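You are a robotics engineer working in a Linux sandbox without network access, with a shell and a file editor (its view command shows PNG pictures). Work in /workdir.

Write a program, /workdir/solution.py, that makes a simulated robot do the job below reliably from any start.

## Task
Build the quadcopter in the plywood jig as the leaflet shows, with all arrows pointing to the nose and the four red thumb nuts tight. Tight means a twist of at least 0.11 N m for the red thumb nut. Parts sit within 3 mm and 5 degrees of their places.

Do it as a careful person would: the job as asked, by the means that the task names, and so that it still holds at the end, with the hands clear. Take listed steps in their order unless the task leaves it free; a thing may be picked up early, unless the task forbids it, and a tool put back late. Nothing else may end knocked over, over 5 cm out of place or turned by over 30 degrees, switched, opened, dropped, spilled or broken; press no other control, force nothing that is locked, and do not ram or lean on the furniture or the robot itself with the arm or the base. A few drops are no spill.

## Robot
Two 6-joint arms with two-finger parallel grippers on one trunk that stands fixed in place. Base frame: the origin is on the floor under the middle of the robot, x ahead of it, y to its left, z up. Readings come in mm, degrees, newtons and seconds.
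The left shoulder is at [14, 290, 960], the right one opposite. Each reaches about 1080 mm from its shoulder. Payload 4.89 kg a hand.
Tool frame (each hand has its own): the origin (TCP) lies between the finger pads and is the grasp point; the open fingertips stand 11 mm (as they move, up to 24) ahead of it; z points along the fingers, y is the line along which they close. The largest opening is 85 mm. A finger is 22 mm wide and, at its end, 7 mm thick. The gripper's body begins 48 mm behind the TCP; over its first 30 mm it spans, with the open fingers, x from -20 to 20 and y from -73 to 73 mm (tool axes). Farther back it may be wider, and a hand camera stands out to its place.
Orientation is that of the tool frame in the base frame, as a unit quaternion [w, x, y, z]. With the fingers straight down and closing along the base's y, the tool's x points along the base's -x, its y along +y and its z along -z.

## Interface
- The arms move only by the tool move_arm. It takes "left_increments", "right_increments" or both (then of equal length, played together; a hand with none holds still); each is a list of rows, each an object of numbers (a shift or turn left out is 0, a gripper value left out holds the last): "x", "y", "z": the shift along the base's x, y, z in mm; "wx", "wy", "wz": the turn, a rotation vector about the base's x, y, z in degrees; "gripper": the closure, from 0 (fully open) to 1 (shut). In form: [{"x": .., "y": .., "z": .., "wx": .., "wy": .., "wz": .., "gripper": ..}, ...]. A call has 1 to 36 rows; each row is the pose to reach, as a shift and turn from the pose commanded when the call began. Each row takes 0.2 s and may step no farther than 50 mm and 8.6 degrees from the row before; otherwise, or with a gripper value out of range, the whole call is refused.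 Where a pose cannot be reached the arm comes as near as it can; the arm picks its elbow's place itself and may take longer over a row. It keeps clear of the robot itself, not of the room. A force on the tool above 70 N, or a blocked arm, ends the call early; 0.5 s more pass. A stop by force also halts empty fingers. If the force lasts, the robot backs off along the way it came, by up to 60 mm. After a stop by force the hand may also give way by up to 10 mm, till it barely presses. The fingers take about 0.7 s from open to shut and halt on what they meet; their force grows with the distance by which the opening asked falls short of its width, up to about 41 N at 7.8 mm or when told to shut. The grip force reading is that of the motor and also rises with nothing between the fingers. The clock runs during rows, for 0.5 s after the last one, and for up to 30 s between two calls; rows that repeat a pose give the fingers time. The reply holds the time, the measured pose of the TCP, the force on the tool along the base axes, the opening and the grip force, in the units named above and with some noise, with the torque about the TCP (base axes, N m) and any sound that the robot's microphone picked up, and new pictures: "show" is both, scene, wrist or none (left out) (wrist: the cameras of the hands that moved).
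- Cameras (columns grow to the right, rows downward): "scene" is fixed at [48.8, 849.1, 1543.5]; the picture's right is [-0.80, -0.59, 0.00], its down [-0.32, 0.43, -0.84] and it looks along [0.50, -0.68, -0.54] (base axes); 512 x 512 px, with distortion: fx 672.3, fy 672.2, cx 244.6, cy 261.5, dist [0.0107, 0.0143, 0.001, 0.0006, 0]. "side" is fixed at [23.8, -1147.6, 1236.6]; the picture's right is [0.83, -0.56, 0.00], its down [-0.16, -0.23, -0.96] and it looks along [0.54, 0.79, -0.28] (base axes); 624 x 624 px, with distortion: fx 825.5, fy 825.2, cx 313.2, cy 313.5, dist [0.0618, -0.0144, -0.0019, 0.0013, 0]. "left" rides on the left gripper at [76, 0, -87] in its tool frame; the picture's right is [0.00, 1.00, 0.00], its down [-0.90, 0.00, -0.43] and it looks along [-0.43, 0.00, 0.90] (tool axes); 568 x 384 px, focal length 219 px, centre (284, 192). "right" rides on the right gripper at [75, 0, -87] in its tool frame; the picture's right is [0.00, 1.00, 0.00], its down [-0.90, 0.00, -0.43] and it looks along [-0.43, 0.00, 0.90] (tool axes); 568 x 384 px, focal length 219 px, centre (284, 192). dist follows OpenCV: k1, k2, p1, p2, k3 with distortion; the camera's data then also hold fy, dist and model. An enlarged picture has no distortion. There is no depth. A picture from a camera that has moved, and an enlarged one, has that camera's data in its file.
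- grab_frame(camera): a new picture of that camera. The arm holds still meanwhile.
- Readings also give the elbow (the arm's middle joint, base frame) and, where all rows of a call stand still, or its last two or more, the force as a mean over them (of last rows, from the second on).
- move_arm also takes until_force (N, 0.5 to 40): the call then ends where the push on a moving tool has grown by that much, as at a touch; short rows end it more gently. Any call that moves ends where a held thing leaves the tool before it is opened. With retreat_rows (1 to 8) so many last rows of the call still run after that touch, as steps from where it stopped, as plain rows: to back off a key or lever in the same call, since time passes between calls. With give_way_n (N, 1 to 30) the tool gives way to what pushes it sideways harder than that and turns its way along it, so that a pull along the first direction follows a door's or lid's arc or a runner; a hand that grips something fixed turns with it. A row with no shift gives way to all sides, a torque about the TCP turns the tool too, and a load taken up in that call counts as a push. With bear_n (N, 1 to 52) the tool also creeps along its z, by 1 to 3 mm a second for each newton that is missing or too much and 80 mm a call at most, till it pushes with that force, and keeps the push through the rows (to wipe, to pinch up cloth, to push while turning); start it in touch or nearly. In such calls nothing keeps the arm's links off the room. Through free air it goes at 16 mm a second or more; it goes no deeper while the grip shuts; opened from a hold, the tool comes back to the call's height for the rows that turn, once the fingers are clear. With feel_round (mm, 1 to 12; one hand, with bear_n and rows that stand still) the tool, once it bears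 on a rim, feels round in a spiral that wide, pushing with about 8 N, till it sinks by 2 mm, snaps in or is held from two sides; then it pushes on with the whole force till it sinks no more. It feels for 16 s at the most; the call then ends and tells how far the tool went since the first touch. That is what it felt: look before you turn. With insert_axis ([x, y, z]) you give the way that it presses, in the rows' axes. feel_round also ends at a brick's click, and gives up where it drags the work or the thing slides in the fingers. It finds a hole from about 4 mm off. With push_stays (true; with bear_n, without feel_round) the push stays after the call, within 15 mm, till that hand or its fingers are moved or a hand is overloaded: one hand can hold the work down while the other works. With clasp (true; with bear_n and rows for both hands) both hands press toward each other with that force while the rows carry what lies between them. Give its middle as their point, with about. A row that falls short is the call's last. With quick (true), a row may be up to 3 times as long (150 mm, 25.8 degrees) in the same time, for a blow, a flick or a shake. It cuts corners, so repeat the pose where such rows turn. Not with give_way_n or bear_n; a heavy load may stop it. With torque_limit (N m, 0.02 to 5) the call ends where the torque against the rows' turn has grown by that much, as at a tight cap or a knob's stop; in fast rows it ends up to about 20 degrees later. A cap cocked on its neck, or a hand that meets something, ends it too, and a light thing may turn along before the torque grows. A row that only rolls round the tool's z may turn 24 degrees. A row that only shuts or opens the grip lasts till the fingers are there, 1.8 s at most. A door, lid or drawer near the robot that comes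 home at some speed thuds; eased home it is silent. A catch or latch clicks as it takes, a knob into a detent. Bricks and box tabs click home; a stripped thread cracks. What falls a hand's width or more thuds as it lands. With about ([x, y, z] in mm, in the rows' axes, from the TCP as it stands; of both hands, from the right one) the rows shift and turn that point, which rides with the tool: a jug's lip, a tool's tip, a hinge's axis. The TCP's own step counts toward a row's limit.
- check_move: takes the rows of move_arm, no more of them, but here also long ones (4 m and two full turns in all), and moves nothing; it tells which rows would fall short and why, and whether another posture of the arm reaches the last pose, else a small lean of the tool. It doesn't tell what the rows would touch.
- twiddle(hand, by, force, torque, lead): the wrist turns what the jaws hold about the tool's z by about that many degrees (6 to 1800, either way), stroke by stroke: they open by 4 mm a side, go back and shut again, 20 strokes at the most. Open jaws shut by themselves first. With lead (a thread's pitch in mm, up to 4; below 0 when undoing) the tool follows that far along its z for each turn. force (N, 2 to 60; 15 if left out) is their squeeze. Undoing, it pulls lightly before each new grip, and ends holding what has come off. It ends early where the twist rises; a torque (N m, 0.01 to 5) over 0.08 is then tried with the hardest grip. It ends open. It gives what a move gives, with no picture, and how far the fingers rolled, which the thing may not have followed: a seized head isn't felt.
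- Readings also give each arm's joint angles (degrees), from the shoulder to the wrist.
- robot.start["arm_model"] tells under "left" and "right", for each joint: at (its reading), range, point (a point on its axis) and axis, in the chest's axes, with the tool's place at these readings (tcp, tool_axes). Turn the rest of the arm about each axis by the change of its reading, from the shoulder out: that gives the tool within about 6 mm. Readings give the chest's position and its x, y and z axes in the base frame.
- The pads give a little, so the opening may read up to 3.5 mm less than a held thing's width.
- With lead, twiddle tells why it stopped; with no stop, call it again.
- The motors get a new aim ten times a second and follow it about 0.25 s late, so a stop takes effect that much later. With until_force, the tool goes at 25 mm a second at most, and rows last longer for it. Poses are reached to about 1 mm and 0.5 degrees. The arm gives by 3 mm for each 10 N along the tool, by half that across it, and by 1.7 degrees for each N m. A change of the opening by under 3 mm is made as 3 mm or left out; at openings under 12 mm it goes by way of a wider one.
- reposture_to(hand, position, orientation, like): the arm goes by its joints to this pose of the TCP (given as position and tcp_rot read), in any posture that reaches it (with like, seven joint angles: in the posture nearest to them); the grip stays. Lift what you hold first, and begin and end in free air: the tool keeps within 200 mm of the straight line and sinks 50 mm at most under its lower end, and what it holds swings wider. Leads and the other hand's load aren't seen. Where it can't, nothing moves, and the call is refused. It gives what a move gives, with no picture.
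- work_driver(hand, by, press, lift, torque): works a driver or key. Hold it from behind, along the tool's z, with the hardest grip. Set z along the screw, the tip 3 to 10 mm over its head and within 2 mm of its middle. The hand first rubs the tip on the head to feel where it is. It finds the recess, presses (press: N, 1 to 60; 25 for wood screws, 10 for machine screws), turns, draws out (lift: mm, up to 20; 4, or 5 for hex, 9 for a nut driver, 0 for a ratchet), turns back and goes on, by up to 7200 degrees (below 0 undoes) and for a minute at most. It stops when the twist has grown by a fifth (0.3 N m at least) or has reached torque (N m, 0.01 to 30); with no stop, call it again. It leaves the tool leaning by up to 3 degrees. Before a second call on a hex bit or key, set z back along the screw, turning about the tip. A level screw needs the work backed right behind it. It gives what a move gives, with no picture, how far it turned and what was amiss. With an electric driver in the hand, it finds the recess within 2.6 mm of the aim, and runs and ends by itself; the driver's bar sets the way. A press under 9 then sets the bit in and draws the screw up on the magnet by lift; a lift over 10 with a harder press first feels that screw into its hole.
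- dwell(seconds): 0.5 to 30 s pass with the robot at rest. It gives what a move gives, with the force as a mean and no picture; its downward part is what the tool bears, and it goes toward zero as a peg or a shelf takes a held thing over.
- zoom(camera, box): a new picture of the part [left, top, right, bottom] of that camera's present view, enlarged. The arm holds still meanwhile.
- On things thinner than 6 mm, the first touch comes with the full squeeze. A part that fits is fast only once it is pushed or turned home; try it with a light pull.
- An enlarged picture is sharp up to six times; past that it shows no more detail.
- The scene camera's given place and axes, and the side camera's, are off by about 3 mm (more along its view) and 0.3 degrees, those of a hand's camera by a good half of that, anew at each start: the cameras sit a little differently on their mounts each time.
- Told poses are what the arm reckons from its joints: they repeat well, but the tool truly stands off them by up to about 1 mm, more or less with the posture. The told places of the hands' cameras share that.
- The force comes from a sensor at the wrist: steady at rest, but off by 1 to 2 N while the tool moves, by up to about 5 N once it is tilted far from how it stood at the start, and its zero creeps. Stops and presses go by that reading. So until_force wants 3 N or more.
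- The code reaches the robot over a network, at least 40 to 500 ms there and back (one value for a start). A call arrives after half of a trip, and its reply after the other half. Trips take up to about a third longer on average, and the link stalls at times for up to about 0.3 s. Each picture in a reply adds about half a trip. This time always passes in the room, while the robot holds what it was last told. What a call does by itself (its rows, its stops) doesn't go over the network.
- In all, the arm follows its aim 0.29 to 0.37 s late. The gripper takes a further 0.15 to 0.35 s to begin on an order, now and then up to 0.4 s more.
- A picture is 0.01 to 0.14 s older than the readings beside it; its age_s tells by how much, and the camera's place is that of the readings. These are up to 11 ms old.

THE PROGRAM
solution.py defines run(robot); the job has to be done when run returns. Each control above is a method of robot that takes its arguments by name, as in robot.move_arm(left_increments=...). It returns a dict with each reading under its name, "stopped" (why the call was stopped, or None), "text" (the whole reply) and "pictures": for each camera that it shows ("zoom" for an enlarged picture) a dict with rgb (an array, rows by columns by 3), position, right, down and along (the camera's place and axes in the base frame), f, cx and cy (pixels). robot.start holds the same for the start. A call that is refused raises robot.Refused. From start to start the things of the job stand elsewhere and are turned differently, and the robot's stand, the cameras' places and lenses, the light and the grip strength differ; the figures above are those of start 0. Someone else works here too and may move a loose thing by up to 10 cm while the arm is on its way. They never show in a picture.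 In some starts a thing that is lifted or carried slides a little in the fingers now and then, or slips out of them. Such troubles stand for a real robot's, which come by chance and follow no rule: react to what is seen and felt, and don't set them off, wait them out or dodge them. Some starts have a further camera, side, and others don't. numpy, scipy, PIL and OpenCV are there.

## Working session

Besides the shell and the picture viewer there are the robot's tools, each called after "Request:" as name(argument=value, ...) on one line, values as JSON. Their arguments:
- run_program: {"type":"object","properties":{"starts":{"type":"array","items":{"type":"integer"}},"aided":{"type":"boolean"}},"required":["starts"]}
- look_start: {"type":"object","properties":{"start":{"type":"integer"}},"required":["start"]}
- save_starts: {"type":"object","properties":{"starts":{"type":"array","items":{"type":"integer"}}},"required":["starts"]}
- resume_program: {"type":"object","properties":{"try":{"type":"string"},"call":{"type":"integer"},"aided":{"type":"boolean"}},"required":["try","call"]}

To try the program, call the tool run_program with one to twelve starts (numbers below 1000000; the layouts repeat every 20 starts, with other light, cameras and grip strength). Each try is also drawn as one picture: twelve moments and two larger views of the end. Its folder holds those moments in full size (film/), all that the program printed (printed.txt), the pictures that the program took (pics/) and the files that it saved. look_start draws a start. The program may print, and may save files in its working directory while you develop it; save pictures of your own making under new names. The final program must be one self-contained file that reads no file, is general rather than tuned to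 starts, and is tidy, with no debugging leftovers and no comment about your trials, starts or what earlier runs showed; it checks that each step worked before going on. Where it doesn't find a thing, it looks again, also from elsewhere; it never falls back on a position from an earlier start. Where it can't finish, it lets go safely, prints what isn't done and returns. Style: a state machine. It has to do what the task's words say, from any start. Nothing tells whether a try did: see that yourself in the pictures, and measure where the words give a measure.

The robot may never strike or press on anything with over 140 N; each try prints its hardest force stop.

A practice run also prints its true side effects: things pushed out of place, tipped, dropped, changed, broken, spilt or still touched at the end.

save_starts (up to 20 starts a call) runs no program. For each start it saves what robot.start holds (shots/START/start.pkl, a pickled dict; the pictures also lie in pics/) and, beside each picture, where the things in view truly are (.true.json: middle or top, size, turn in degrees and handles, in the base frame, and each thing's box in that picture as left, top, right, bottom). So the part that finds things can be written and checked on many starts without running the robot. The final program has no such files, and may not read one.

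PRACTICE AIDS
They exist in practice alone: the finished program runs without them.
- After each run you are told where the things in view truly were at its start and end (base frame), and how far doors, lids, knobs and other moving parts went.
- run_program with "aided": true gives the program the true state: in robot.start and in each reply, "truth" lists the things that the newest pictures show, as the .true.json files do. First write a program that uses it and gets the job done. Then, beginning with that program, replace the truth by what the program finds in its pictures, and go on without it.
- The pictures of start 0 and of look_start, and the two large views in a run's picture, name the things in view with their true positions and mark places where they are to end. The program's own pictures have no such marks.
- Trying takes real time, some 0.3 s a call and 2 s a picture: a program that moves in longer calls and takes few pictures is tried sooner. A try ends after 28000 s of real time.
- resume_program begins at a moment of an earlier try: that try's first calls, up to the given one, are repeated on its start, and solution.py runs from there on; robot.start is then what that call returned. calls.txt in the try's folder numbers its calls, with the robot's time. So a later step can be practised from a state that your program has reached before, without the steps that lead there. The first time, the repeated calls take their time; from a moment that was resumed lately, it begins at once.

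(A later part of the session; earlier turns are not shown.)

```bash
cd /workdir && cat src/45_finding.py src/50_room.py src/55_planning.py
```

```text
# ---------------------------------------------------------------- finding things by their colours

BENCH_TINT = np.array([0.865, 1.0, 0.915])
# A colour's hue, that hue's tolerance and its least strength, with the bench as grey.
HUES = {"red": (0, 17, 0.7), "orange": (-45, 14, 0.6), "yellow": (-74, 15, 0.6), "gold": (-68, 16, 0.55),
        "green": (-142, 25, 0.5), "blue": (127, 22, 0.4), "purple": (55, 22, 0.35), "wood": (-38, 20, 0.22)}
UNSEEN = 0.3
BOARD_LEVEL = 752.0  # first guess at the height of the jig's board

Match = namedtuple("Match", "score pose")


def ramp(values, zero, one):
    return np.clip((values - zero) / (one - zero), 0, 1).astype(np.float32)


class Colours:
    """For each pixel of a view, how well it shows each named colour (0 to 1)."""

    def __init__(self, view):
        self.view = view
        logs = np.log((view.smooth + 4) / self.bench_colour(view))
        self.red, self.blue = logs[..., 0] - logs[..., 1], logs[..., 2] - logs[..., 1]
        self.light = logs.max(2)
        self.maps = {}
        rows, columns = np.mgrid[2:view.rgb.shape[0]:4, 2:view.rgb.shape[1]:4]
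        far = view.eye + 400 * view.rays(np.c_[columns.ravel(), rows.ravel()])
        free = ~hidden(view.eye, far, view.fingers).reshape(rows.shape)
        self.free = cv2.resize(free.astype(np.float32), view.rgb.shape[1::-1])

    @staticmethod
    def bench_colour(view):
        """The bench's colour in this picture, estimated where too little of it shows."""
        pixels = view.smooth[::5, ::5].reshape(-1, 3) + 4
        bright = pixels[pixels[:, 1] > 0.5 * np.percentile(pixels[:, 1], 85)]
        tint = np.log(bright / bright[:, 1:2] / BENCH_TINT)
        bench = bright[(np.abs(tint[:, 0]) < 0.07) & (np.abs(tint[:, 2]) < 0.11)]
        return np.median(bench, axis=0) if len(bench) > 0.08 * len(pixels) else BENCH_TINT * np.median(bright[:, 1])

    def __getitem__(self, name):
        if name not in self.maps:
            self.maps[name] = 1 - self[name[1:]] if name.startswith("-") else self.classify(name)
        return self.maps[name]

    def classify(self, name):
        strength = np.hypot(self.red, self.blue)
        if name == "black":
            return ramp(self.light, -0.5, -0.85)
        if name == "pit":
            width = 2 * int(4 * self.view.focal / (self.view.eye[2] - BOARD_LEVEL)) + 1
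            disc = cv2.getStructuringElement(cv2.MORPH_ELLIPSE, (width, width))
            depth = cv2.morphologyEx(self.light.astype(np.float32), cv2.MORPH_BLACKHAT, disc)
            return ramp(cv2.dilate(depth, np.ones((width // 3, width // 3))), 0.15, 0.5)
        if name == "bench":
            return ramp(strength, 0.15, 0.09) * self["-black"]
        if name in HUES:
            hue, tolerance, least = HUES[name]
            off_hue = np.abs(wrap(np.degrees(np.arctan2(self.blue, self.red)) - hue))
            shade = ramp(strength, 0.9, 0.65) * self["-black"] if name == "wood" else ramp(self.light, -1.35, -1.1)
            return ramp(off_hue, 1.5 * tolerance, 0.8 * tolerance) * ramp(strength, 0.7 * least, 1.1 * least) * shade
        neutral = ramp(np.hypot(self.red - 0.14, self.blue - 0.09), 0.17, 0.1)
        if name == "white":
            return neutral * ramp(self.light, -0.25, 0.05)
        return neutral * self["-black"] * (ramp(self.light, 0.35, 0.1) if name == "grey" else 1)


def plan_view(colours, name, xs, ys, z):
    """How well each cell of a level grid at height z shows a colour, in the given views."""
    points = np.stack(np.meshgrid(xs, ys, [z], indexing="ij"), -1)[:, :, 0]
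    total, weight = np.full(points.shape[:2], 1e-3 * UNSEEN, np.float32), np.full(points.shape[:2], 1e-3, np.float32)
    for shades in colours:
        view = shades.view
        pixels = view.project(points)
        seen = sample(shades.free, pixels) * view.contains(pixels)
        blur = 0.35 * (xs[1] - xs[0]) * view.focal / max(view.eye[2] - z, 50)
        total += seen * sample(cv2.GaussianBlur(shades[name], (0, 0), blur), pixels)
        weight += seen
    return total / weight


def match_looks(model, colours, low, high, z, cell):
    """For each cell between two corners, the best score and heading of an upright model there."""
    middle = np.r_[np.concatenate([points for _, points in model.looks])[:, :2].mean(0), 0].round()
    looks = [(name, points - middle) for name, points in model.looks]
    radius = max(np.hypot(points[:, 0], points[:, 1]).max() for _, points in looks)
    border = int(radius / cell) + 2
    size = np.maximum(np.ceil((np.asarray(high) - low) / cell).astype(int), 1)
    xs, ys = (low[k] + cell * np.arange(-border, size[k] + border) for k in (0, 1))
    levels = {(name, level) for name, points in looks for level in points[:, 2]}
    plans = {(name, level): plan_view(colours, name, xs, ys, z + level) for name, level in levels}
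    yaws = [0] if model.round else np.linspace(0, 360, int(min(4.5 * radius / cell, 180)), endpoint=False)
    best, best_yaw = np.zeros(size, np.float32), np.zeros(size)
    for yaw in yaws:
        score = np.ones(size, np.float32)
        for name, points in looks:
            cells = np.rint(apply(turn(z=yaw), points)[:, :2] / cell).astype(int) + border
            score *= sum(plans[name, level][i:i + size[0], j:j + size[1]]
                         for (i, j), level in zip(cells, points[:, 2])) / len(points)
        best_yaw[score > best] = yaw
        best = np.maximum(best, score)

    def pose_at(i, j):
        return level_pose(low[0] + cell * i, low[1] + cell * j, z, best_yaw[i, j]) @ shift(*-middle)

    return best ** (1 / len(looks)), pose_at, middle


def search(model, colours, low, high, z, most=1):
    """The best few places of a model, between two corners of the bench and about height z."""
    size = np.ptp(np.concatenate([points for _, points in model.looks])[:, 0])
    coarse = np.clip(size / 14, 1.0, 4.0)
    scores, pose_at, middle = match_looks(model, colours, np.asarray(low, float), high, z, coarse)
    matches = []
    for _ in range(most):
        i, j = np.unravel_index(np.argmax(scores), scores.shape)
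        if scores[i, j] < 0.35:
            break
        centre = apply(pose_at(i, j), middle)[:2]
        cv2.circle(scores, (int(j), int(i)), int(max(12, size / 5) / coarse), 0, -1)
        fine, fine_pose_at, _ = match_looks(model, colours, centre - 1.5 * coarse, centre + 1.6 * coarse, z, coarse / 2.5)
        matches.append(Match(float(fine.max()), fine_pose_at(*np.unravel_index(np.argmax(fine), fine.shape))))
    return sorted(matches, key=lambda match: -match.score)


def looks_score(model, pose, colours, bodies=()):
    """How well the views show the model's colours at this pose (0 to 1)."""
    score = 1.0
    for name, points in model.looks:
        points = apply(pose, points)
        total, count = 0.1 * UNSEEN, 0.1
        for shades in colours:
            seen = shades.view.sees(points, bodies)
            total += sample(shades[name], shades.view.project(points)[None])[0][seen].sum()
            count += seen.sum()
        score *= total / count
    return score ** (1 / len(model.looks))


def refine(kind, pose, colours):
    """Measure a loose part near a rough pose.  Gives a Match whose score joins edges and colours."""
    model, views = MODELS[kind], [shades.view for shades in colours]
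    if kind in LONG_PARTS:
        guesses, spread, reaches = [pose], (8, 8, 8, 5, 5, 4), (4, 3, 2, 1.5, 1, 0.6, 0.4)
    else:
        turns = (0, 180) if kind == "flight controller" else (0,)
        guesses, spread, reaches = [pose @ turn(z=a) for a in turns], (3, 3, 0.3, 0.1, 0.1, 6), (2, 1.5, 1, 0.6, 0.4)
    fit = max((fit_edges(model.edges, guess, views, spread=spread, reaches=reaches) for guess in guesses),
              key=lambda fit: fit.support)
    shown = min(1.0, fit.count / (0.6 * len(model.edges.points)))
    return Match(float(looks_score(model, fit.pose, colours) * np.sqrt(fit.support * shown)), fit.pose)


def detect(kind, colours, low, high, bench, most):
    """Upright parts of one kind between two corners of the bench."""
    eye, found = colours[0].view.eye, []
    for score, pose in search(MODELS[kind], colours, low, high, bench.level + LONG_PARTS.get(kind, 0), most):
        if score > 0.6:
            rise = 0 if kind in LONG_PARTS else bench.ground(place(pose)) - bench.level
            found.append(refine(kind, shift(*(eye - place(pose)) * rise / (eye[2] - pose[2, 3])) @ pose, colours))
    return found
# ---------------------------------------------------------------- reach

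ARM_BASE = {"left": np.array([60.0, 420.0, 960.0]), "right": np.array([60.0, -420.0, 960.0])}
WRIST_OFFSET = {"left": -134.0, "right": 134.0}
HAND_LENGTH, WRIST_LINK = 242.0, 100.0
LEAST_STRETCH, EASY_STRETCH, FULL_STRETCH, FULL_ROLL = 200.0, 770.0, 808.0, 170.0

# stretch: from the shoulder to the forearm's end.  roll: the last joint's angle.
Posture = namedtuple("Posture", "stretch roll")


def wrist_frame(side, point, axis):
    """The wrist's pose with the TCP at a point and the fingers along an axis: the tool's axes at no roll."""
    wrist = point - HAND_LENGTH * axis
    x, y = (wrist - ARM_BASE[side])[:2]
    azimuth = np.arctan2(y, x) - np.arcsin(np.clip(WRIST_OFFSET[side] / np.hypot(x, y), -1, 1))
    inward = unit(np.cross([-np.sin(azimuth), np.cos(azimuth), 0], axis))
    frame = shift(*wrist)
    frame[:3, :3] = np.c_[inward, np.cross(axis, inward), axis]
    return frame


def posture(side, tool):
    wrist = wrist_frame(side, place(tool), tool[:3, 2])
    span = norm(apply(wrist, [WRIST_LINK, 0, 0]) - ARM_BASE[side])
    return Posture(np.sqrt(max(span ** 2 - WRIST_OFFSET[side] ** 2, 0)), -heading(inverse(wrist) @ tool))


def tool_pose(side, point, axis, roll):
    return wrist_frame(side, point, axis) @ shift(z=HAND_LENGTH) @ turn(z=-roll)


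def strain(side, tool, full_roll=FULL_ROLL):
    """0 for a pose that the arm takes with ease, more toward its limits and infinite beyond."""
    stretch, roll = posture(side, tool)
    if not LEAST_STRETCH < stretch < FULL_STRETCH or abs(roll) > full_roll:
        return np.inf
    return 3 * max(0, (stretch - EASY_STRETCH) / (FULL_STRETCH - EASY_STRETCH)) ** 2 + (roll / full_roll) ** 4


def line(side, start, end, pace, turn_pace=7.0):
    """Poses from one tool pose on to another, in steps, rolling the way that the wrist can."""
    rolls = posture(side, start).roll, posture(side, end).roll
    angle = max(norm(rotation_vector(end @ inverse(start))), abs(rolls[1] - rolls[0]))
    count = int(max(norm(place(end) - place(start)) / pace, angle / turn_pace)) + 1
    while True:
        poses = [tool_pose(side, (1 - s) * place(start) + s * place(end), unit((1 - s) * start[:3, 2] + s * end[:3, 2]),
                           (1 - s) * rolls[0] + s * rolls[1]) for s in np.linspace(0, 1, count + 1)]
        if all(norm(difference(b, a)[3:]) < turn_pace + 1 for a, b in zip(poses, poses[1:])):
            return poses[1:]
        count += 1 + count // 4


# ---------------------------------------------------------------- clearance

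TOUCHING, AMPLE_GAP = 0.5, 9.0


def edge_points(blocks, step=3.0):
    """Points along the edges of blocks."""
    points = []
    for low, high in np.asarray(blocks, float):
        for axis in range(3):
            ticks = list(zip(low, high))
            ticks[axis] = np.linspace(low[axis], high[axis], int((high[axis] - low[axis]) / step) + 2)
            points += itertools.product(*ticks)
    return np.array(points)


def corner_points(blocks):
    return np.array([point for low, high in np.asarray(blocks, float) for point in itertools.product(*zip(low, high))])


def distance(points, blocks):
    """The least distance from points to blocks, below 0 inside."""
    if not len(points) or not len(blocks):
        return np.inf
    excess = np.maximum(blocks[:, None, 0] - points, points - blocks[:, None, 1])
    return (np.sqrt((np.maximum(excess, 0) ** 2).sum(2)) + np.minimum(excess.max(2), 0)).min()


class Solid:
    """Blocks in their own frame."""

    def __init__(self, blocks):
        self.blocks = np.asarray(blocks, float)
        self.corners = corner_points(blocks)
        self.low, self.high = self.corners.min(0), self.corners.max(0)

    def edges(self):
        return edge_points(self.blocks)


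@functools.cache
def part_solid(kind):
    return Solid(MODELS[kind].blocks)


@functools.cache
def hand_solid(narrow, wide):
    """The room that the hand takes while the fingers move between two openings."""
    both = np.array([gripper_blocks(narrow), gripper_blocks(wide)])
    return Solid([*np.stack([both[:, :, 0].min(0), both[:, :, 1].max(0)], 1), *HAND_BLOCKS])


class Obstacle:
    """A solid at a pose, or with no solid just points."""

    def __init__(self, pose, solid=None, points=None):
        self.inward, self.solid = inverse(pose), solid
        self.points = apply(pose, solid.edges if solid else points)

    def gap(self, pose, solid):
        """The distance to a solid at a pose: exact up to AMPLE_GAP, and at most that."""
        points = (self.points - place(pose)) @ pose[:3, :3]
        near = ((points > solid.low - AMPLE_GAP) & (points < solid.high + AMPLE_GAP)).all(1)
        gap = min(AMPLE_GAP, distance(points[near], solid.blocks))
        return min(gap, distance(apply(self.inward @ pose, solid.corners), self.solid.blocks)) if self.solid else gap


def crowding(pose, solid, obstacles):
    """0 for a solid with ample room, more as things come near and infinite where it touches one."""
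    total = 0.0
    for obstacle in obstacles:
        gap = obstacle.gap(pose, solid)
        if gap < TOUCHING:
            return np.inf
        total += 6 * (1 - gap / AMPLE_GAP) ** 3
    return total

# ---------------------------------------------------------------- choosing a hand and a grasp

SIDES = ("left", "right")
CARRY_HEIGHT = 75.0  # over the board, for the lowest point of the hand and its load
TWIDDLE_ROLL = 75.0  # leaves the wrist room for a stroke either way

# The fingers close across the part's x, turned by `yaw`, at `x` along it, with the camera
# toward its -x.  tips: how high over the part's underside the fingertips may end, best first.
Grip = namedtuple("Grip", "yaw x width tips cost")


def grips(yaws, width, tips, x=0.0, cost=0.0):
    return [Grip(yaw, x, width, tips, cost) for yaw in yaws]


ARM_GRIPS = grips([0], 14.2, (-3, 1), x=81) + grips([180], 14.2, (-3, 1), x=-81, cost=5)
GRIPS = {
    "stud plate": grips(range(0, 360, 90), 68, (16,), x=32) + grips(range(0, 360, 90), 68, (16,), x=-32, cost=3),
    "orange arm": ARM_GRIPS, "blue arm": ARM_GRIPS,
    "speed controller": grips((0, 180), 42, (2.5,)),
    "flight controller": grips(range(0, 360, 90), 39, (2,)),
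    "video transmitter": grips((0, 180), 32, (4.5,)),
    "camera pod": grips((0, 180), 35, (9, 15)),
    "spacer": grips([0], 12, (16, 21)),
    "battery deck": grips([0], 46, (-4.5, -1.5)),
    "thumb nut": grips([0], 15.5, (4.5,))}
TILTS = (0, 10, -10, 20, -20, 30, -30, 40, -40)

# pose: the tool's in the part's frame.  opening: that of the fingers on their way down.
Grasp = namedtuple("Grasp", "cost pose width opening tilt")
# start, goal: the part's poses, in the variants of its symmetry that suit the grasp.
Plan = namedtuple("Plan", "cost side grasp start goal")


@functools.cache
def grasps(kind):
    """All ways to hold a part, best first."""
    itself, found = Obstacle(np.eye(4), part_solid(kind)), []
    for grip, tilt, (slack, tightness) in itertools.product(GRIPS[kind], TILTS, ((14, 0), (7, 1.5))):
        for rank, tips in enumerate(grip.tips):
            lowest_corner = np.array([6 * np.clip(tilt / 30, -1, 1), 0, -FINGER_WIDTH / 2 * abs(np.sin(np.radians(tilt)))])
            pose = (turn(z=grip.yaw) @ shift(*([grip.x, 0, tips] - lowest_corner)) @ turn(y=tilt)
                    @ FINGERS_DOWN @ shift(z=-fingertip_lead(grip.width)))
            opening = grip.width + slack
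            if itself.gap(pose, hand_solid(opening, opening)) > 2:
                cost = grip.cost + 1.5 * rank + tightness + 2 * bool(tilt) + 0.6 * (tilt / 10) ** 2
                found.append(Grasp(cost, pose, grip.width, opening, tilt))
    return sorted(found, key=lambda grasp: grasp.cost)


def variants(kind, pose):
    """The poses in which a part looks and fits the same."""
    turns = range(0, 360, 15) if MODELS[kind].round else (0, 180) if kind == "battery deck" else (0,)
    return [pose @ turn(z=angle) for angle in turns]


def best_site(side, sites, grasp, obstacles, bound, full_roll=FULL_ROLL):
    """The cheapest (cost, pose), below a bound, among (cost, pose) sites of a part held by a grasp."""
    reachable = []
    for cost, pose in sites:
        tool = pose @ grasp.pose
        cost += max(strain(side, tool, full_roll), strain(side, shift(z=CARRY_HEIGHT + 15) @ tool))
        reachable.append((cost, pose, tool))
    best = (np.inf, None)
    for cost, pose, tool in sorted(reachable, key=lambda site: site[0]):
        if cost >= min(bound, best[0] - 0.3):
            break
        cost += crowding(tool, hand_solid(grasp.width, grasp.opening), obstacles)
        if cost < best[0]:
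            best = (cost, pose)
    return best


def plan_transfer(kind, start, goals, obstacles, prejudice, screw_on=False):
    """The best way to carry a part to one of the (cost, pose) goals with one hand, or None.

    prejudice(side, grasp) is a further cost.
    """
    starts = [(0, pose) for pose in variants(kind, start)]
    goals = [(cost, variant) for cost, pose in goals for variant in variants(kind, pose)]
    best = Plan(60.0, None, None, None, None)
    for grasp, side in itertools.product(grasps(kind), SIDES):
        cost = grasp.cost + prejudice(side, grasp)
        if cost >= best.cost or (screw_on and grasp.tilt):
            continue
        pick_cost, start = best_site(side, starts, grasp, obstacles, best.cost - cost)
        if cost + pick_cost < best.cost:
            goal_cost, goal = best_site(side, goals, grasp, obstacles, best.cost - cost - pick_cost,
                                        TWIDDLE_ROLL if screw_on else FULL_ROLL)
            if cost + pick_cost + goal_cost < best.cost:
                best = Plan(cost + pick_cost + goal_cost, side, grasp, start, goal)
    return best if best.side else None
```

```bash
cd /workdir && cat src/60_bench.py src/70_hand.py
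```

```text
# ---------------------------------------------------------------- what is known about the bench

TRAY_THICKNESS = 6.5
# In the jig's frame: where loose parts may lie, and free places on the board to put one down.
BENCH_LOW, BENCH_HIGH = np.array([-340.0, -420.0]), np.array([205.0, 455.0])
BOARD_SPOTS = [(15, 92), (106, 30), (106, -30), (15, -92)]
FURNITURE_SOLID, JIG_SOLID, LEAFLET_SOLID = Solid(FURNITURE), Solid(JIG.blocks), Solid(LEAFLET.blocks)


class Part:
    def __init__(self, kind, pose, score=1.0):
        self.kind, self.pose, self.score = kind, pose, score
        self.model, self.solid = MODELS[kind], part_solid(kind)
        self.failures = Counter()

    @property
    def middle(self):
        return apply(self.pose, (self.solid.low + self.solid.high) / 2)

    @property
    def body(self):
        return self.pose, self.model.blocks

    def obstacle(self):
        return Obstacle(self.pose, self.solid)


class Bench:
    """The jig, what is fitted in it and what lies around it."""

    def __init__(self, jig):
        self.jig = jig
        self.plate = jig @ shift(z=RAIL_TOP)
        self.leaflet = self.leaflet_at(-155)
        self.trays = np.zeros((0, 3))
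        self.loose, self.fitted = [], []

    @property
    def level(self):
        return self.jig[2, 3] - BOARD_THICKNESS

    def local(self, points):
        return apply(inverse(self.jig), points)

    def ground(self, point):
        """The height of the board, a tray or the bench under a point."""
        if np.abs(self.local(point)[:2]).max() < 126:
            return self.jig[2, 3]
        on_tray = np.count_nonzero(np.linalg.norm((self.trays - point)[:, :2], axis=1) < 12) > 20
        return self.level + TRAY_THICKNESS * on_tray

    def leaflet_at(self, x):
        return self.jig @ shift(x, -64, -BOARD_THICKNESS) @ turn(y=60)

    def open_seats(self):
        """The seats that the first unfinished step has left."""
        for step in STEPS:
            seats = [seat for seat in step if not any(seat is done for done in self.fitted)]
            if seats:
                return seats
        return []

    def missing(self):
        """How many of each kind are neither fitted nor known to lie about."""
        return Counter(COUNTS) - Counter(thing.kind for thing in self.fitted + self.loose)

    def assembly(self):
        return [Part(seat.kind, self.plate @ seat.pose) for seat in self.fitted]

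    def obstacles(self, but=None):
        fixed = [Obstacle(self.jig, FURNITURE_SOLID), Obstacle(self.jig, JIG_SOLID), Obstacle(self.leaflet, LEAFLET_SOLID),
                 Obstacle(np.eye(4), points=self.trays)]
        return fixed + [part.obstacle() for part in self.assembly() + self.loose if part is not but]

    def blockers(self, kind, pose, but):
        """The loose parts that lie where a part of this kind is to go."""
        return [part for part in self.loose if part is not but and part.obstacle().gap(pose, part_solid(kind)) < 4]

    def plan_fitting(self, part, seat, prejudice, start=None):
        goal = self.plate @ seat.pose
        if self.blockers(part.kind, goal, part):
            return None
        return plan_transfer(part.kind, part.pose if start is None else start, [(0, goal)], self.obstacles(but=part),
                             prejudice, screw_on=part.kind == "thumb nut")

    def plan_relay(self, part, seat, prejudice):
        """A plan to put a part down where it can be taken to its seat."""
        for x, y in BOARD_SPOTS:
            goals = []
            for yaw in [0] if part.model.round else range(0, 360, 45):
                pose = self.jig @ level_pose(x, y, 0, yaw)
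                if all(other.obstacle().gap(pose, part.solid) > 5 for other in self.assembly() + self.loose if other is not part):
                    onward = self.plan_fitting(part, seat, lambda side, grasp: 0, start=pose)
                    goals += [(onward.cost, pose)] if onward else []
            plan = goals and plan_transfer(part.kind, part.pose, goals, self.obstacles(but=part), prejudice)
            if plan:
                return plan
        return None

    def relocate(self, measured, expected):
        """Correct the jig and the plate by what one of them was found to be off."""
        correction = measured @ inverse(expected)
        self.jig, self.plate = correction @ self.jig, correction @ self.plate

    def measure_work(self, sights):
        """Measure the assembly, or else the empty jig, in (view, bodies that hide it) sights."""
        parts = self.assembly()
        pieces = [(moved(part.model.edges, seat.pose), [other.body for other in parts if other is not part])
                  for seat, part in zip(self.fitted, parts)] or [(moved(JIG.edges, inverse(self.plate) @ self.jig), [])]
        fit = fit_pieces([(view, edges, bodies + more) for view, more in sights for edges, bodies in pieces],
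                         self.plate, (2, 2, 1.5, 0.05, 0.05, 0.5), (2.5, 1.5, 1, 0.6, 0.4))
        self.relocate(fit.pose, self.plate)
        return fit

    def measure_leaflet(self, views):
        fits = [fit_edges(LEAFLET.edges, self.leaflet_at(x), views, (15, 15, 0.1, 0.01, 0.01, 3), (16, 10, 6, 3, 2, 1),
                          axes=self.jig[:3, :3]) for x in (-155, -172)]
        best = max(fits, key=lambda fit: fit.support)
        if best.support > 0.4:
            self.leaflet = best.pose

    def map_trays(self, colours):
        """Note where wood shows beside the jig's board."""
        reach = apply(self.jig, [(x, y, 0) for x, y in itertools.product(*zip(BENCH_LOW, BENCH_HIGH))])
        xs, ys = (np.arange(low, high, 4.0) for low, high in zip(reach.min(0)[:2], reach.max(0)[:2]))
        wood = plan_view(colours, "wood", xs, ys, self.level + TRAY_THICKNESS) > 0.6
        rows, columns = np.nonzero(cv2.morphologyEx(wood.astype(np.uint8), cv2.MORPH_OPEN, np.ones((3, 3))))
        points = np.c_[xs[rows], ys[columns], np.full(len(rows), self.level + TRAY_THICKNESS)]
        self.trays = points[self.on_bench(points) & (np.abs(self.local(points)[:, :2]).max(1) > 136)]

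    def on_bench(self, points):
        """Whether points lie over the part of the bench that the leaflet leaves free."""
        local, sheet = self.local(points)[..., :2], apply(inverse(self.leaflet), points)
        return ((local > BENCH_LOW) & (local < BENCH_HIGH)).all(-1) & ((sheet[..., 2] > 0) | (sheet[..., 1] > 212))

    def take_stock(self, sightings):
        """Add the best sightings of missing parts to the loose ones."""
        for part in sorted(sightings, key=lambda part: -part.score - 0.3 * (not part.model.round)):
            if (self.missing()[part.kind] and part.score > 0.35 and self.on_bench(part.middle)
                    and not any(clash(part, other) for other in self.loose + self.assembly())):
                self.loose.append(part)


def clash(part, other):
    """Whether a sighting is likely to be a piece of another part, or the same part again."""
    if {part.kind, other.kind} == {"stud plate", "battery deck"} or part.kind == other.kind:
        return norm((part.middle - other.middle)[:2]) < (9 if part.model.round else 20)
    flattened = other.solid.blocks + [[0, 0, -50], [0, 0, 50]]
    return part.model.round and distance(apply(inverse(other.pose), [part.middle]), flattened) < 2

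# ---------------------------------------------------------------- one arm with its gripper and camera

ROWS_PER_CALL = 36
FINGER_BOXES = ([142, 192, 426, 384], [213, 288, 355, 384])
SURVEY_BOXES = ([40, 20, 324, 212], [244, 20, 528, 212])


class Halted(Exception):
    """A move through what should be free air was cut short."""


class Hand:
    def __init__(self, robot, side):
        self.robot, self.side = robot, side
        self.mount = None
        self.offset = np.zeros(6)  # from the told pose to the one that the camera's data imply
        self.least_opening = 0.0
        self.note(robot.start)
        self.commanded = self.told

    def note(self, reply):
        w, x, y, z = reply[f"{self.side}_tcp_rot"]
        self.told = shift(*reply[f"{self.side}_position"])
        self.told[:3, :3] = Rotation.from_quat([x, y, z, w]).as_matrix()
        self.opening = reply[f"{self.side}_width"]
        self.force = np.array(reply[f"{self.side}_force"])
        return reply

    @property
    def pose(self):
        """Where the tool is."""
        return nudged(self.told, self.offset)

    @property
    def aim(self):
        """Where the tool was last sent.  The arm takes a pose only to about a millimetre."""
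        return nudged(self.commanded, self.offset)

    def play(self, poses, opening=None, **options):
        """Run one call with a row for each pose.  Gives why it was stopped, or None."""
        steps = [difference(pose, self.aim) for pose in poses]
        rows = [dict(zip(("x", "y", "z", "wx", "wy", "wz"), step.round(3).tolist())) for step in steps]
        if opening is not None:
            rows[0]["gripper"] = float(np.clip(1 - opening / WIDE_OPEN, 0, 1))
        reply = self.note(self.robot.move_arm(**{f"{self.side}_increments": rows}, **options))
        self.commanded = nudged(self.commanded, steps[-1])
        if reply["stopped"] and "until_force" in options:
            self.commanded[2, 3] = self.told[2, 3]
        elif reply["stopped"] or "fell short" in reply["text"]:
            self.commanded = self.told
        return reply["stopped"]

    def move(self, *poses, pace=40.0, opening=None):
        """Go through free air by way of these poses."""
        path = [self.aim]
        for pose in poses:
            path += line(self.side, path[-1], pose, pace) if norm(difference(pose, path[-1])) > 0.01 else []
        path = path[1:] + path[-1:]
        while path:
            count = sum(1 for _ in itertools.takewhile(
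                lambda pose: norm(difference(pose, self.aim)[3:]) < 160, path[:ROWS_PER_CALL]))
            stopped = self.play(path[:count], opening)
            if stopped:
                raise Halted(stopped)
            path, opening = path[count:], None
        self.commanded = nudged(self.commanded, 0.2 * difference(self.told, self.commanded))

    def feel_down(self, tool, legs, force):
        """Go straight down to a tool pose until a touch.  A leg is (height over it, step size)."""
        heights = [self.aim[2, 3] - tool[2, 3]] * 3
        for end, step in legs:
            if end < heights[-1]:
                heights += np.linspace(heights[-1], end, int(np.ceil((heights[-1] - end) / step)) + 1)[1:].tolist()
        path = [shift(z=height) @ tool for height in heights]
        return any(self.play(path[first:first + ROWS_PER_CALL], until_force=force)
                   for first in range(0, len(path), ROWS_PER_CALL))

    def set_opening(self, opening):
        self.play([self.aim] * 2, opening)

    def picture(self, box):
        picture = self.robot.zoom(camera=self.side, box=[int(round(edge)) for edge in box])["pictures"]["zoom"]
        self.offset = difference(View(picture).tool, self.told)
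        return picture

    def view(self, box):
        return View(self.picture(box), CAMERA if self.mount is None else self.mount, max(self.opening, self.least_opening))

    def look(self, points, margin=6.0):
        """A view enlarged to take in these points, with a margin in mm."""
        local = apply(inverse(self.pose @ (CAMERA if self.mount is None else self.mount)), points)
        depths = np.maximum(local[:, 2:], 20)
        low = np.maximum((PICTURE_SIZE / 2 + FOCAL * (local[:, :2] - margin) / depths).min(0), 0)
        high = np.minimum((PICTURE_SIZE / 2 + FOCAL * (local[:, :2] + margin) / depths).max(0), PICTURE_SIZE)
        size = PICTURE_SIZE * np.clip(((high - low) / PICTURE_SIZE).max(), 1 / 6, 1)
        corner = np.clip((low + high - size) / 2, 0, PICTURE_SIZE - size)
        return self.view([*corner, *(corner + size)])

    def calibrate(self):
        """Find out how the camera sits on the hand, if that is not known yet."""
        if self.mount is None and self.opening > WIDE_OPEN - 0.5:
            self.mount = camera_mount([self.picture(box) for box in FINGER_BOXES])
```

```bash
cd /workdir && cat src/80_builder.py dev/footer.py; cat dev/dbg.sh; cat dev/t35.py; cat dev/t41.py
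```

```text
# ---------------------------------------------------------------- the state machine

PARKED = {"left": shift(400, 470, 1080) @ FINGERS_DOWN, "right": shift(380, -440, 1080) @ FINGERS_DOWN}
# Where to look for the jig, in the base frame.
JIG_STATIONS = [("left", 780, 100), ("left", 640, 300), ("right", 780, -200), ("left", 600, 0), ("right", 600, -300)]
# Where to look for parts, in the jig's frame.
SURVEY_STATIONS = [("left", 85, -220), ("left", -60, -220), ("left", -60, 0), ("left", 85, 0),
                   ("right", 85, 280), ("right", -60, 280), ("right", -230, 300)]


def overlook(side, target, yaw, height, least_slant=0):
    """A tool pose whose camera sees a target from a height, as steeply as the arm's reach allows."""
    for slant in range(least_slant, 50, 5):
        tool = level_pose(*target, yaw) @ turn(y=-slant) @ shift(-45, 0, height / np.cos(np.radians(slant)))
        tool = tool @ FINGERS_DOWN @ shift(*-place(CAMERA))
        if strain(side, tool) < 2:
            break
    return tool


class Builder:
    """Each state is a method that gives the next state."""

    def __init__(self, robot):
        self.robot = robot
        self.hands = {side: Hand(robot, side) for side in SIDES}
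        self.hand = self.hands["left"]
        self.parked = set()
        self.bench = self.part = self.seat = self.plan = None
        self.held = None  # the held part's pose in the tool frame
        self.tries = Counter()
        self.trouble = None

    def run(self):
        state = self.find_jig
        while state:
            try:
                state = state()
            except Halted as halt:
                state = self.recover if self.held is not None and self.hand.opening < self.plan.grasp.width - 4.5 else self.give_up(str(halt))

    # ------------------------------------------------------------ getting about

    def use(self, side):
        """Work with this hand from now on, with the other one out of the way."""
        for other in SIDES:
            if other != side and other not in self.parked:
                self.hand = self.hands[other]
                self.travel(PARKED[other])
                self.parked.add(other)
        self.parked.discard(side)
        self.hand = self.hands[side]

    def raised(self, tool):
        """The tool pose, raised as far as needed to pass over everything on the bench."""
        points = hand_solid(0, WIDE_OPEN).corners
        if self.held is not None:
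            points = np.r_[points, apply(self.held, self.part.solid.corners)]
        board = self.bench.jig[2, 3] if self.bench else BOARD_LEVEL
        return shift(z=max(0, board + CARRY_HEIGHT - apply(tool, points)[:, 2].min())) @ tool

    def forward(self, tool):
        """The tool pose, drawn as far from the leaflet as needed to turn freely."""
        return shift(*max(0, -30 - self.bench.local(place(tool))[0]) * self.bench.jig[:3, 0]) @ tool if self.bench else tool

    def travel(self, goal, opening=None):
        """Go up, across and down to a tool pose."""
        start, end = self.raised(self.hand.aim), self.raised(goal)
        far = norm(difference(end, start)[:2]) > 120 or norm(difference(end, start)[3:]) > 20
        route = [start, self.forward(start), self.forward(end), end] if far else [start, end]
        across = [self.raised(pose) for a, b in zip(route, route[1:]) if norm(difference(a, b)) > 1
                  for pose in line(self.hand.side, a, b, 30)]
        if norm(difference(start, self.hand.aim)) > 3 and opening is not None:
            self.hand.move(start)
        self.hand.move(start, *across, goal, opening=opening)

    # ------------------------------------------------------------ finding the work

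    def find_jig(self):
        for side, x, y in JIG_STATIONS:
            self.use(side)
            self.travel(overlook(side, (x, y, BOARD_LEVEL), 0, 350, least_slant=15), opening=WIDE_OPEN)
            self.hand.calibrate()
            views = [self.hand.view(box) for box in SURVEY_BOXES]
            for match in search(JIG, [Colours(view) for view in views], (x - 170, y - 300), (x + 200, y + 300), BOARD_LEVEL, 2):
                fit = fit_edges(JIG.edges, match.pose, views, (8, 8, 8, 0.05, 0.05, 4), (8, 5, 3, 2, 1, 0.6))
                if match.score > 0.55 and fit.support > 0.4 and fit.count > 100:
                    self.bench = Bench(fit.pose)
                    return self.survey
        return self.give_up("the jig was not found")

    def scan(self, side, x, y, kinds, height=320):
        """Look over a stretch of the bench.  Gives the views' colours and the parts sighted."""
        bench = self.bench
        self.use(side)
        self.travel(overlook(side, apply(bench.jig, [x, y, -BOARD_THICKNESS]), heading(bench.jig) + 180, height), WIDE_OPEN)
        self.hand.calibrate()
        colours = [Colours(self.hand.view(box)) for box in SURVEY_BOXES]
        frame = [(0, 0), (PICTURE_SIZE[0], 0), (0, PICTURE_SIZE[1]), PICTURE_SIZE]
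        seen = np.concatenate([shades.view.on_level(frame, bench.level)[:, :2] for shades in colours])
        return colours, [Part(kind, match.pose, match.score) for kind in kinds for match in detect(
            kind, colours, seen.min(0), seen.max(0), bench, COUNTS[kind] + (4 if kind == "spacer" else 1))]

    def survey(self):
        colours, sightings = [], []
        for station in SURVEY_STATIONS:
            shades, parts = self.scan(*station, MODELS)
            colours += shades
            sightings += parts
        views = [shades.view for shades in colours]
        self.bench.relocate(fit_edges(JIG.edges, self.bench.jig, views, (3, 3, 3, 0.02, 0.02, 1), (3, 2, 1, 0.6)).pose, self.bench.jig)
        self.bench.measure_leaflet(views)
        self.bench.map_trays(colours)
        self.bench.take_stock(sightings)
        return self.choose

    def recover(self):
        self.part.pose = self.hand.pose @ self.held
        self.held, self.hand.least_opening = None, 0.0
        return self.search_nearby

    def search_nearby(self):
        part, bench = self.part, self.bench
        bench.loose.remove(part)
        x, y, _ = bench.local(part.middle)
        bench.take_stock([other for other in self.scan(self.hand.side, x, y, [part.kind])[1] if other.score > 0.55])
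        return self.search_again if bench.missing()[part.kind] else self.choose

    def search_again(self):
        kinds = {seat.kind for seat in self.bench.open_seats()}
        self.tries["search"] += 1
        if self.tries["search"] > 3:
            return self.give_up("a part was not found")
        sightings = []
        for side, x, y in SURVEY_STATIONS:
            sightings += self.scan(side, x, y, kinds)[1]
        self.bench.take_stock(sightings)
        return self.choose

    # ------------------------------------------------------------ deciding

    def prejudice(self, side, grasp):
        return 1.0 * (side != self.hand.side) + 4 * self.part.failures[side, grasp.tilt, grasp.opening]

    def choose(self):
        bench = self.bench
        seats = bench.open_seats()
        if not seats:
            return self.finish
        pairs = [(seat, part) for seat in seats for part in bench.loose if part.kind == seat.kind]
        if not pairs:
            return self.search_again
        for relay in (False, True):
            for seat, self.part in pairs:
                self.plan = (bench.plan_relay if relay else bench.plan_fitting)(self.part, seat, self.prejudice)
                if self.plan:
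                    self.seat = None if relay else seat
                    return self.approach
        return self.give_up(f"there is no way to take the {seats[0].kind} to its place")

    # ------------------------------------------------------------ picking up

    def approach(self):
        part, grasp, bench = self.part, self.plan.grasp, self.bench
        self.tries["approach"] += 1
        if self.tries["approach"] > 8:
            return self.give_up(f"the {part.kind} could not be fitted")
        self.use(self.plan.side)
        hand, variant = self.hand, inverse(part.pose) @ self.plan.start
        obstacles, solid = bench.obstacles(), hand_solid(grasp.opening, grasp.opening)
        above = self.raised(self.plan.start @ grasp.pose)
        aside = [shift(*-way * unit(above[:3, 0] * [1, 1, 0])) @ above for way in (60, 30)]
        self.travel(next((pose for pose in aside if strain(hand.side, pose) < 3 and crowding(pose, solid, obstacles) == 0), above),
                    grasp.opening)
        first = hand.look(apply(part.pose, part.solid.corners), margin=25)
        match = refine(part.kind, part.pose, [Colours(first)])
        if match.score < 0.45:
            return self.search_nearby
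        part.pose = match.pose
        tool = part.pose @ variant @ grasp.pose
        hand.move(self.raised(tool), shift(z=22) @ tool)
        second = hand.look(apply(part.pose, part.solid.corners))
        spread = (2, 2, 3, 2, 2, 3) if part.kind in LONG_PARTS else (2, 2, 2, 0.1, 0.1, 3)
        fit = fit_edges(part.model.edges, part.pose, [first, second], spread, (2, 1.5, 1, 0.6, 0.4))
        if fit_edges(part.model.edges, fit.pose, [second], (0.1,) * 6, (0.4,)).support < 0.4:
            return self.approach
        part.pose = fit.pose
        self.plan = self.plan._replace(start=part.pose @ variant)
        return self.grasp

    def grasp(self):
        hand, grasp = self.hand, self.plan.grasp
        tool = self.plan.start @ grasp.pose
        hand.feel_down(tool, [(4, 2.5), (0, 1.5)], force=5)
        if hand.pose[2, 3] - tool[2, 3] < 1.5:
            hand.set_opening(0)
            if -4.5 < hand.opening - grasp.width < 1.5:
                self.held, hand.least_opening = inverse(hand.pose) @ self.plan.start, grasp.width
                return self.lift
            hand.set_opening(grasp.opening)
        self.part.failures[hand.side, grasp.tilt, grasp.opening] += 1
        hand.move(self.raised(hand.aim), pace=15)
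        return self.choose

    def measure_held(self, view):
        tool = view.tool
        fit = fit_edges(self.part.model.edges, tool @ self.held, [view], (0.6, 0.3, 0.3, 0.2, 1.0, 0.3), (2, 1.5, 1, 0.6, 0.4),
                        axes=(tool @ turn(y=self.plan.grasp.tilt))[:3, :3])
        self.held = inverse(tool) @ fit.pose
        return fit

    def look_at_held(self):
        return self.hand.look(apply(self.hand.pose @ self.held, self.part.solid.corners))

    def lift(self):
        self.hand.move(shift(z=30) @ self.hand.aim, pace=8)
        self.measure_held(self.look_at_held())
        return self.align if self.seat else self.put_down

    # ------------------------------------------------------------ fitting

    def holding_at(self, pose, height=0.0):
        """The tool pose that holds the part at a height over a pose."""
        return shift(z=height) @ pose @ inverse(self.held)

    def goal(self):
        return self.bench.plate @ self.seat.pose @ self.variant

    def look_at_work(self):
        points = apply(self.bench.plate, spots((-80, 80), (60,), 0) if self.bench.fitted else spots((-125, 125), (125,), -8))
        view = self.hand.look(points[apply(inverse(self.hand.pose), points)[:, 0] > -150])
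        return view

    def align(self):
        hand, bench = self.hand, self.bench
        self.variant = inverse(bench.plate @ self.seat.pose) @ self.plan.goal
        self.travel(self.raised(self.holding_at(self.goal(), self.seat.rise + 25)))
        first = self.look_at_work()
        bench.measure_work([(first, [(first.tool @ self.held, self.part.model.blocks)])])
        hand.move(self.holding_at(self.goal(), self.seat.rise + 5), pace=12)
        second = self.look_at_work()
        self.measure_held(self.look_at_held())
        bench.measure_work([(view, [(view.tool @ self.held, self.part.model.blocks)]) for view in (first, second)])
        return self.insert

    def short(self):
        """How far the held part is above its seat."""
        return (self.hand.pose @ self.held)[2, 3] - self.goal()[2, 3]

    def insert(self):
        hand, rise = self.hand, self.seat.rise
        for force in (5, 10):
            hand.feel_down(self.holding_at(self.goal()), [(rise - 3, 1), (3, 3), (-4, 1)], force)
            if self.short() < 2.2:
                return self.release
            if self.part.kind == "thumb nut":
                return self.tighten
        self.tries["insert"] += 1
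        if self.tries["insert"] > 2:
            return self.give_up(f"the {self.part.kind} does not go home")
        hand.move(self.holding_at(self.goal(), rise + 5), pace=5)
        return self.align

    def tighten(self):
        for _ in range(4):
            reply = self.hand.note(self.robot.twiddle(hand=self.hand.side, by=1800, force=20, torque=0.15, lead=0.7))
            self.hand.commanded = self.hand.told
            if reply["stopped"]:
                break
        return self.release

    def release(self):
        hand = self.hand
        hand.set_opening(self.plan.grasp.width + 7)
        self.held, hand.least_opening = None, 0.0
        hand.move(self.raised(shift(z=10) @ hand.aim), pace=12)
        return self.check if self.seat else self.choose

    def put_down(self):
        goal = self.plan.goal
        self.travel(self.holding_at(goal, 12))
        self.hand.feel_down(self.holding_at(goal), [(3, 3), (-5, 1)], force=4)
        self.part.pose = level_pose(*place(goal), 0) if self.part.model.round else goal
        return self.release

    def check(self):
        bench = self.bench
        view = self.hand.look(apply(self.goal(), self.part.solid.corners), margin=25)
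        fit = fit_edges(self.part.model.edges, self.goal(), [view], (2, 2, 1, 1, 1, 3), (2, 1.5, 1, 0.6, 0.4),
                        bodies=[part.body for part in bench.assembly()])
        bench.loose.remove(self.part)
        bench.fitted.append(self.seat)
        self.tries.clear()
        return self.choose

    # ------------------------------------------------------------ ending

    def give_up(self, trouble):
        self.trouble = trouble
        return self.finish

    def finish(self):
        if self.trouble:
            print(f"Not done: {self.trouble}.")
        if self.held is None:
            self.travel(PARKED[self.hand.side])
        return None


def run(robot):
    Builder(robot).run()

# ================= development only =================
import pickle as _pk, sys as _sys, time as _time, traceback as _tb
np.set_printoptions(precision=2, suppress=True, linewidth=200)
_LOG = dict(views=[], fits=[], truth=[], states=[])
_CUR = dict(b=None, t=0, n=0, state='')
_F = []
def _p(*a):
    if not _F: _F.append(open('debug.txt', 'w'))
    print(f"[{_CUR['n']:3d} {_CUR['t']:4.0f}]", *a, file=_F[0], flush=True)
class _Robot:
    def __init__(s, r): s._r = r; s.start = r.start; s.Refused = r.Refused
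    def __getattr__(s, name):
        f = getattr(s._r, name)
        def call(**kw):
            rep = f(**kw); _CUR['n'] += 1; _CUR['t'] = rep.get('t', _CUR['t'])
            if 'truth' in rep: _LOG['truth'].append((_CUR['n'], rep['truth']))
            h = _CUR['b'].hand.side; opts = {k: v for k, v in kw.items() if 'increments' not in k}
            txt = rep['text']
            if name == 'twiddle' or (name == 'move_arm' and (opts or rep['stopped'])) or name == 'dwell':
                _p('   ', name, opts, 'pos', rep[h + '_position'], 'F', rep[h + '_force'], 'T', rep[h + '_ft_torque'], 'w', rep[h + '_width'], '|', (rep['stopped'] or '')[:(18 if 'as was asked' in (rep['stopped'] or '') else 300)], len(kw.get(h + '_increments', [])))
            extra = {k: v for k, v in rep.items() if not k.startswith(('left', 'right', 'chest')) and k not in ('t', 'stopped', 'text', 'pictures', 'truth')}
            lines = [l for l in txt.split('\n') if not l.startswith(('t:', 'left_', 'right_', 'chest', 'left joints', 'right joints')) and l != rep['stopped']]
            if name != 'zoom' and lines: _p('      text', ' / '.join(lines)[:400])
            return rep
        return call
_view = Hand.view
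def _hview(self, box):
    v = _view(self, box); v.n = len(_LOG['views'])
    _LOG['views'].append(dict(jpg=cv2.imencode('.png', v.rgb)[1], camera=v.camera, tool=v.tool, focal=v.focal, centre=v.centre, fingers=v.fingers, call=_CUR['n'], state=_CUR['state'], side=self.side))
    return v
Hand.view = _hview
_fit = fit_pieces
def fit_pieces(pieces, pose, spread, reaches, *a, **k):
    f = _fit(pieces, pose, spread, reaches, *a, **k)
    fr = _sys._getframe(1); names = []
    while fr and len(names) < 5: names.append(fr.f_code.co_name); fr = fr.f_back
    if not {'detect', 'camera_mount', 'measure_leaflet'} & set(names):
        who = next(n for n in names if n not in ('fit_edges', '<genexpr>', '<listcomp>'))
        ns = sorted({getattr(v, 'n', -1) for v, _, _ in pieces})
        d = difference(f.pose, pose); R = pieces[0][0].tool[:3, :3] if who == 'measure_held' else np.eye(3)
        _p(f"    fit#{len(_LOG['fits'])} {who} v{ns} sup {f.support:.2f} n {f.count} d", np.r_[d[:3] @ R, d[3:] @ R], 'at', place(f.pose))
        _LOG['fits'].append(dict(who=who, pieces=[(getattr(v, 'n', -1), tuple(e), b) for v, e, b in pieces], start=pose, pose=f.pose, spread=spread, reaches=reaches, kw=k, kind=getattr(_CUR['b'].part, 'kind', None)))
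    return f
_short = Builder.short
def _sh(self):
    _p('    SHORT', self.part.kind, difference(self.hand.pose @ self.held, self.goal()), 'rise', round(self.seat.rise, 1)); return _short(self)
Builder.short = _sh
_STATES = [n for n in _STATE_NAMES.split() if hasattr(Builder, n)]
def _wrap(name):
    f = getattr(Builder, name)
    def g(self):
        _CUR['state'] = name
        if name == 'choose':
            b = self.bench
            _LOG['states'].append(dict(call=_CUR['n'], jig=b.jig, plate=b.plate, leaflet=b.leaflet, trays=b.trays, loose=[(p.kind, p.pose, p.score) for p in b.loose],
                 fitted=[[i for i, q in enumerate(sum(STEPS, [])) if q is s][0] for s in b.fitted], mounts={h: v.mount for h, v in self.hands.items()}, side=self.hand.side, parked=set(self.parked)))
            if len(b.fitted) >= _STOP: return self.finish
        elif name == 'approach':
            q = self.plan; _p('==', self.part.kind, 'to', place(self.seat.pose) if self.seat else 'spot', q.side, 'tilt', q.grasp.tilt, 'open', q.grasp.opening, f'cost {q.cost:.1f} score {self.part.score:.2f}', self.bench.local(self.part.middle).round())
        else: _p(name)
        r = f(self)
        if name == 'grasp': _p('    width', self.hand.opening, self.hand.force)
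        return r
    g.__name__ = name
    setattr(Builder, name, g)
for _n in _STATES: _wrap(_n)
def run(robot):
    b = _CUR['b'] = Builder(_Robot(robot)); t0 = _time.time()
    try:
        if _RESUME:
            st = [s for s in _pk.load(open(_RESUME[0], 'rb'))['states'] if s['call'] == _RESUME[1]][-1]
            B = b.bench = Bench(st['jig']); B.plate, B.leaflet, B.trays = st['plate'], st['leaflet'], st['trays']
            B.loose = [Part(*x) for x in st['loose']]; B.fitted = [sum(STEPS, [])[i] for i in st['fitted']]
            for h in b.hands: b.hands[h].mount = st['mounts'][h]
            b.hand = b.hands[st['side']]; b.parked = st['parked']; b.find_jig = b.choose; _CUR['n'] = _RESUME[1]
        b.run()
    except Exception: print(_tb.format_exc()[-600:]); _p(_tb.format_exc())
    _pk.dump(_LOG, open('log.pkl', 'wb'))
    _p('END fitted', len(b.bench.fitted) if b.bench else None, 'real', round(_time.time() - t0), 'cpu', round(_time.process_time()))

#TEMP
_tighten = Builder.tighten
def _t2(self):
    if _CUR.get('exp') or abs(self.bench.jig[1, 3] + 20) > 10: return self.release
    _CUR['exp'] = 1
    _tighten(self); h = self.hand; R = self.robot; K = h.side + '_increments'
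    def rep(r, tag): h.note(r); _p('EXP', tag, round(heading(h.told), 1), r[h.side + '_position'], r[h.side + '_force'], r[h.side + '_ft_torque'], r[h.side + '_width'], r[h.side + '_joint angles'][-1])
    roll = posture(h.side, h.pose).roll
    h.move(tool_pose(h.side, place(h.aim), h.aim[:3, 2], -120))
    for k in range(3): rep(R.move_arm(**{K: [{}] * 6}), 'open')
    rep(R.move_arm(**{K: [{'gripper': 1}] * 6}), 'shut')
    for k in range(14): rep(R.move_arm(**{K: [{'wz': -1.5}] * 6}), 'tight')
    for k in range(16): rep(R.move_arm(**{K: [{'wz': -6}] * 6}), 'more')
    for k in range(10): rep(R.move_arm(**{K: [{'wz': 6}] * 6}), 'undo')
    h.commanded = h.told
    return self.release
Builder.tighten = _t2
#!/bin/bash
# condensed debug log of a run
grep -v -E "fit#.*(refine|approach v\[[0-9]+\] )|\] (grasp|lift|align|insert|release|check)$" /workdir/runs/$1*/debug.txt | cut -c1-${2:-220} | sed 's/move_arm {.until_force.: /feel /; s/measure_//; s/  */ /g; s/\[ /[/g'
from lg import *
def wide(view,kind,pose,edges=None):
    edges=edges or MODELS[kind].edges
    tool=view.tool
    g=apply(inverse(pose),apply(tool,[0,0,15])); E=moved(edges,shift(*-g)); P=pose@shift(*g)
    y=tool[:3,1]; x=unit(np.cross(y,UP)); axes=np.c_[x,y,np.cross(x,y)]
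    best=[]
    for dz in (0,-2,-4,-6,-8):
        for a in (0,-5,5):
            f=fit_edges(E,nudged(P,np.r_[0,0,dz,a*y]),[view],(1.5,.3,4,.2,5,.3),(1.5,1,.6,.4,.3),expected=P,axes=axes)
            best.append(f)
    f=max(best,key=lambda f:f.support*f.count); d=difference(f.pose,P)
    return f,np.r_[d[:3]@axes,d[3:]@axes]
if __name__=='__main__':
  rows=collections.defaultdict(list) if 0 else {}
  for r in sys.argv[1:]:
    L=load(r); first=None
    for n,f in enumerate(L['fits']):
        if f['who']!='measure_held': continue
        v=L['V'][f['pieces'][0][0]]
        if v.state=='lift': held=inverse(v.tool)@f['start']
        w,d=wide(v,f['kind'],v.tool@held)
        rows.setdefault(f['kind'].replace('orange ','').replace('blue ',''),[]).append((r[-2:],n,v.state,w.support,d))
  for k,R in rows.items():
    D=np.array([x[4] for x in R]); m=np.median(D,0); s=1.48*np.median(abs(D-m),0)
    print(k,len(R),'med',m[[0,2,4]],'sd',s[[0,2,4]],'sup',np.percentile([x[3] for x in R],[5,50]))
    for x in R:
        e=x[4]-m
        if abs(e[0])>.7 or abs(e[2])>1.0 or abs(e[4])>1.8: print('     ',x[:3],round(x[3],2),e[[0,2,4]])
from tune import *
def vtx(kind,a,b,z,w,hz,hr,f0,fp,fw,fz):
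    fins=[outline([(s*(f0+fp*k)+t*fw,-t*14),(s*(f0+fp*k)+t*fw,t*14)],fz,"green","black",step=3,slants=WALL_IN_VIEW) for s in (1,-1) for k in range(3) for t in (1,-1)]
    return joined([outline(rounded(a,b,3),z,"green","ground",w)]+[hole(0,y,hr,hz,"green","black") for y in (10,-10)]+fins)
C=cases(('video transmitter',)); 
for c in C:
    if c['tag'][2]=='check': c['start']=c['pose']
P=tune(vtx,dict(a=14.1,b=15.9,z=11.2,w=10.5,hz=11.2,hr=1.9,f0=6.1,fp=3,fw=.6,fz=12.6),C,its=(1,1,.7,.7,.5,.5,.4,.4,.3,.3))
sheet(vtx,P,C[:9])
def pod(kind,a,b,z,w,hz,hr,by,bz):
    return joined([flanks([(10, by), (-10, by)], bz, "black", "yellow"), flanks([(a, 10)] + rounded(a, b, 3.5)[:14] + [(-a, 10)], z, "yellow", "ground", w)]+[hole(0, y, hr, hz, "yellow", "black") for y in (13, -13)])
tune(pod,dict(a=11,b=17.5,z=24.4,w=24.4,hz=24.5,hr=1.9,by=8.95,bz=24.6),cases(('camera pod',)))
def nut(kind,r0,z0,r1,z1,w): return joined([hole(0,0,r0,z0,"red","black"),outline(arc(0,0,r1),z1,"red","ground",w,step=1)])
tune(nut,dict(r0=2.6,z0=11.9,r1=7.8,z1=11.5,w=8.2),cases(('thumb nut',)))
def sp(kind,r0,z0,r1,z1): return joined([hole(0,0,r0,z0,"white","black"),outline(arc(0,0,r1),z1,"grey","grey",step=1.5)])
tune(sp,dict(r0=2.2,z0=30,r1=5.8,z1=30),cases(('spacer',)))
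```

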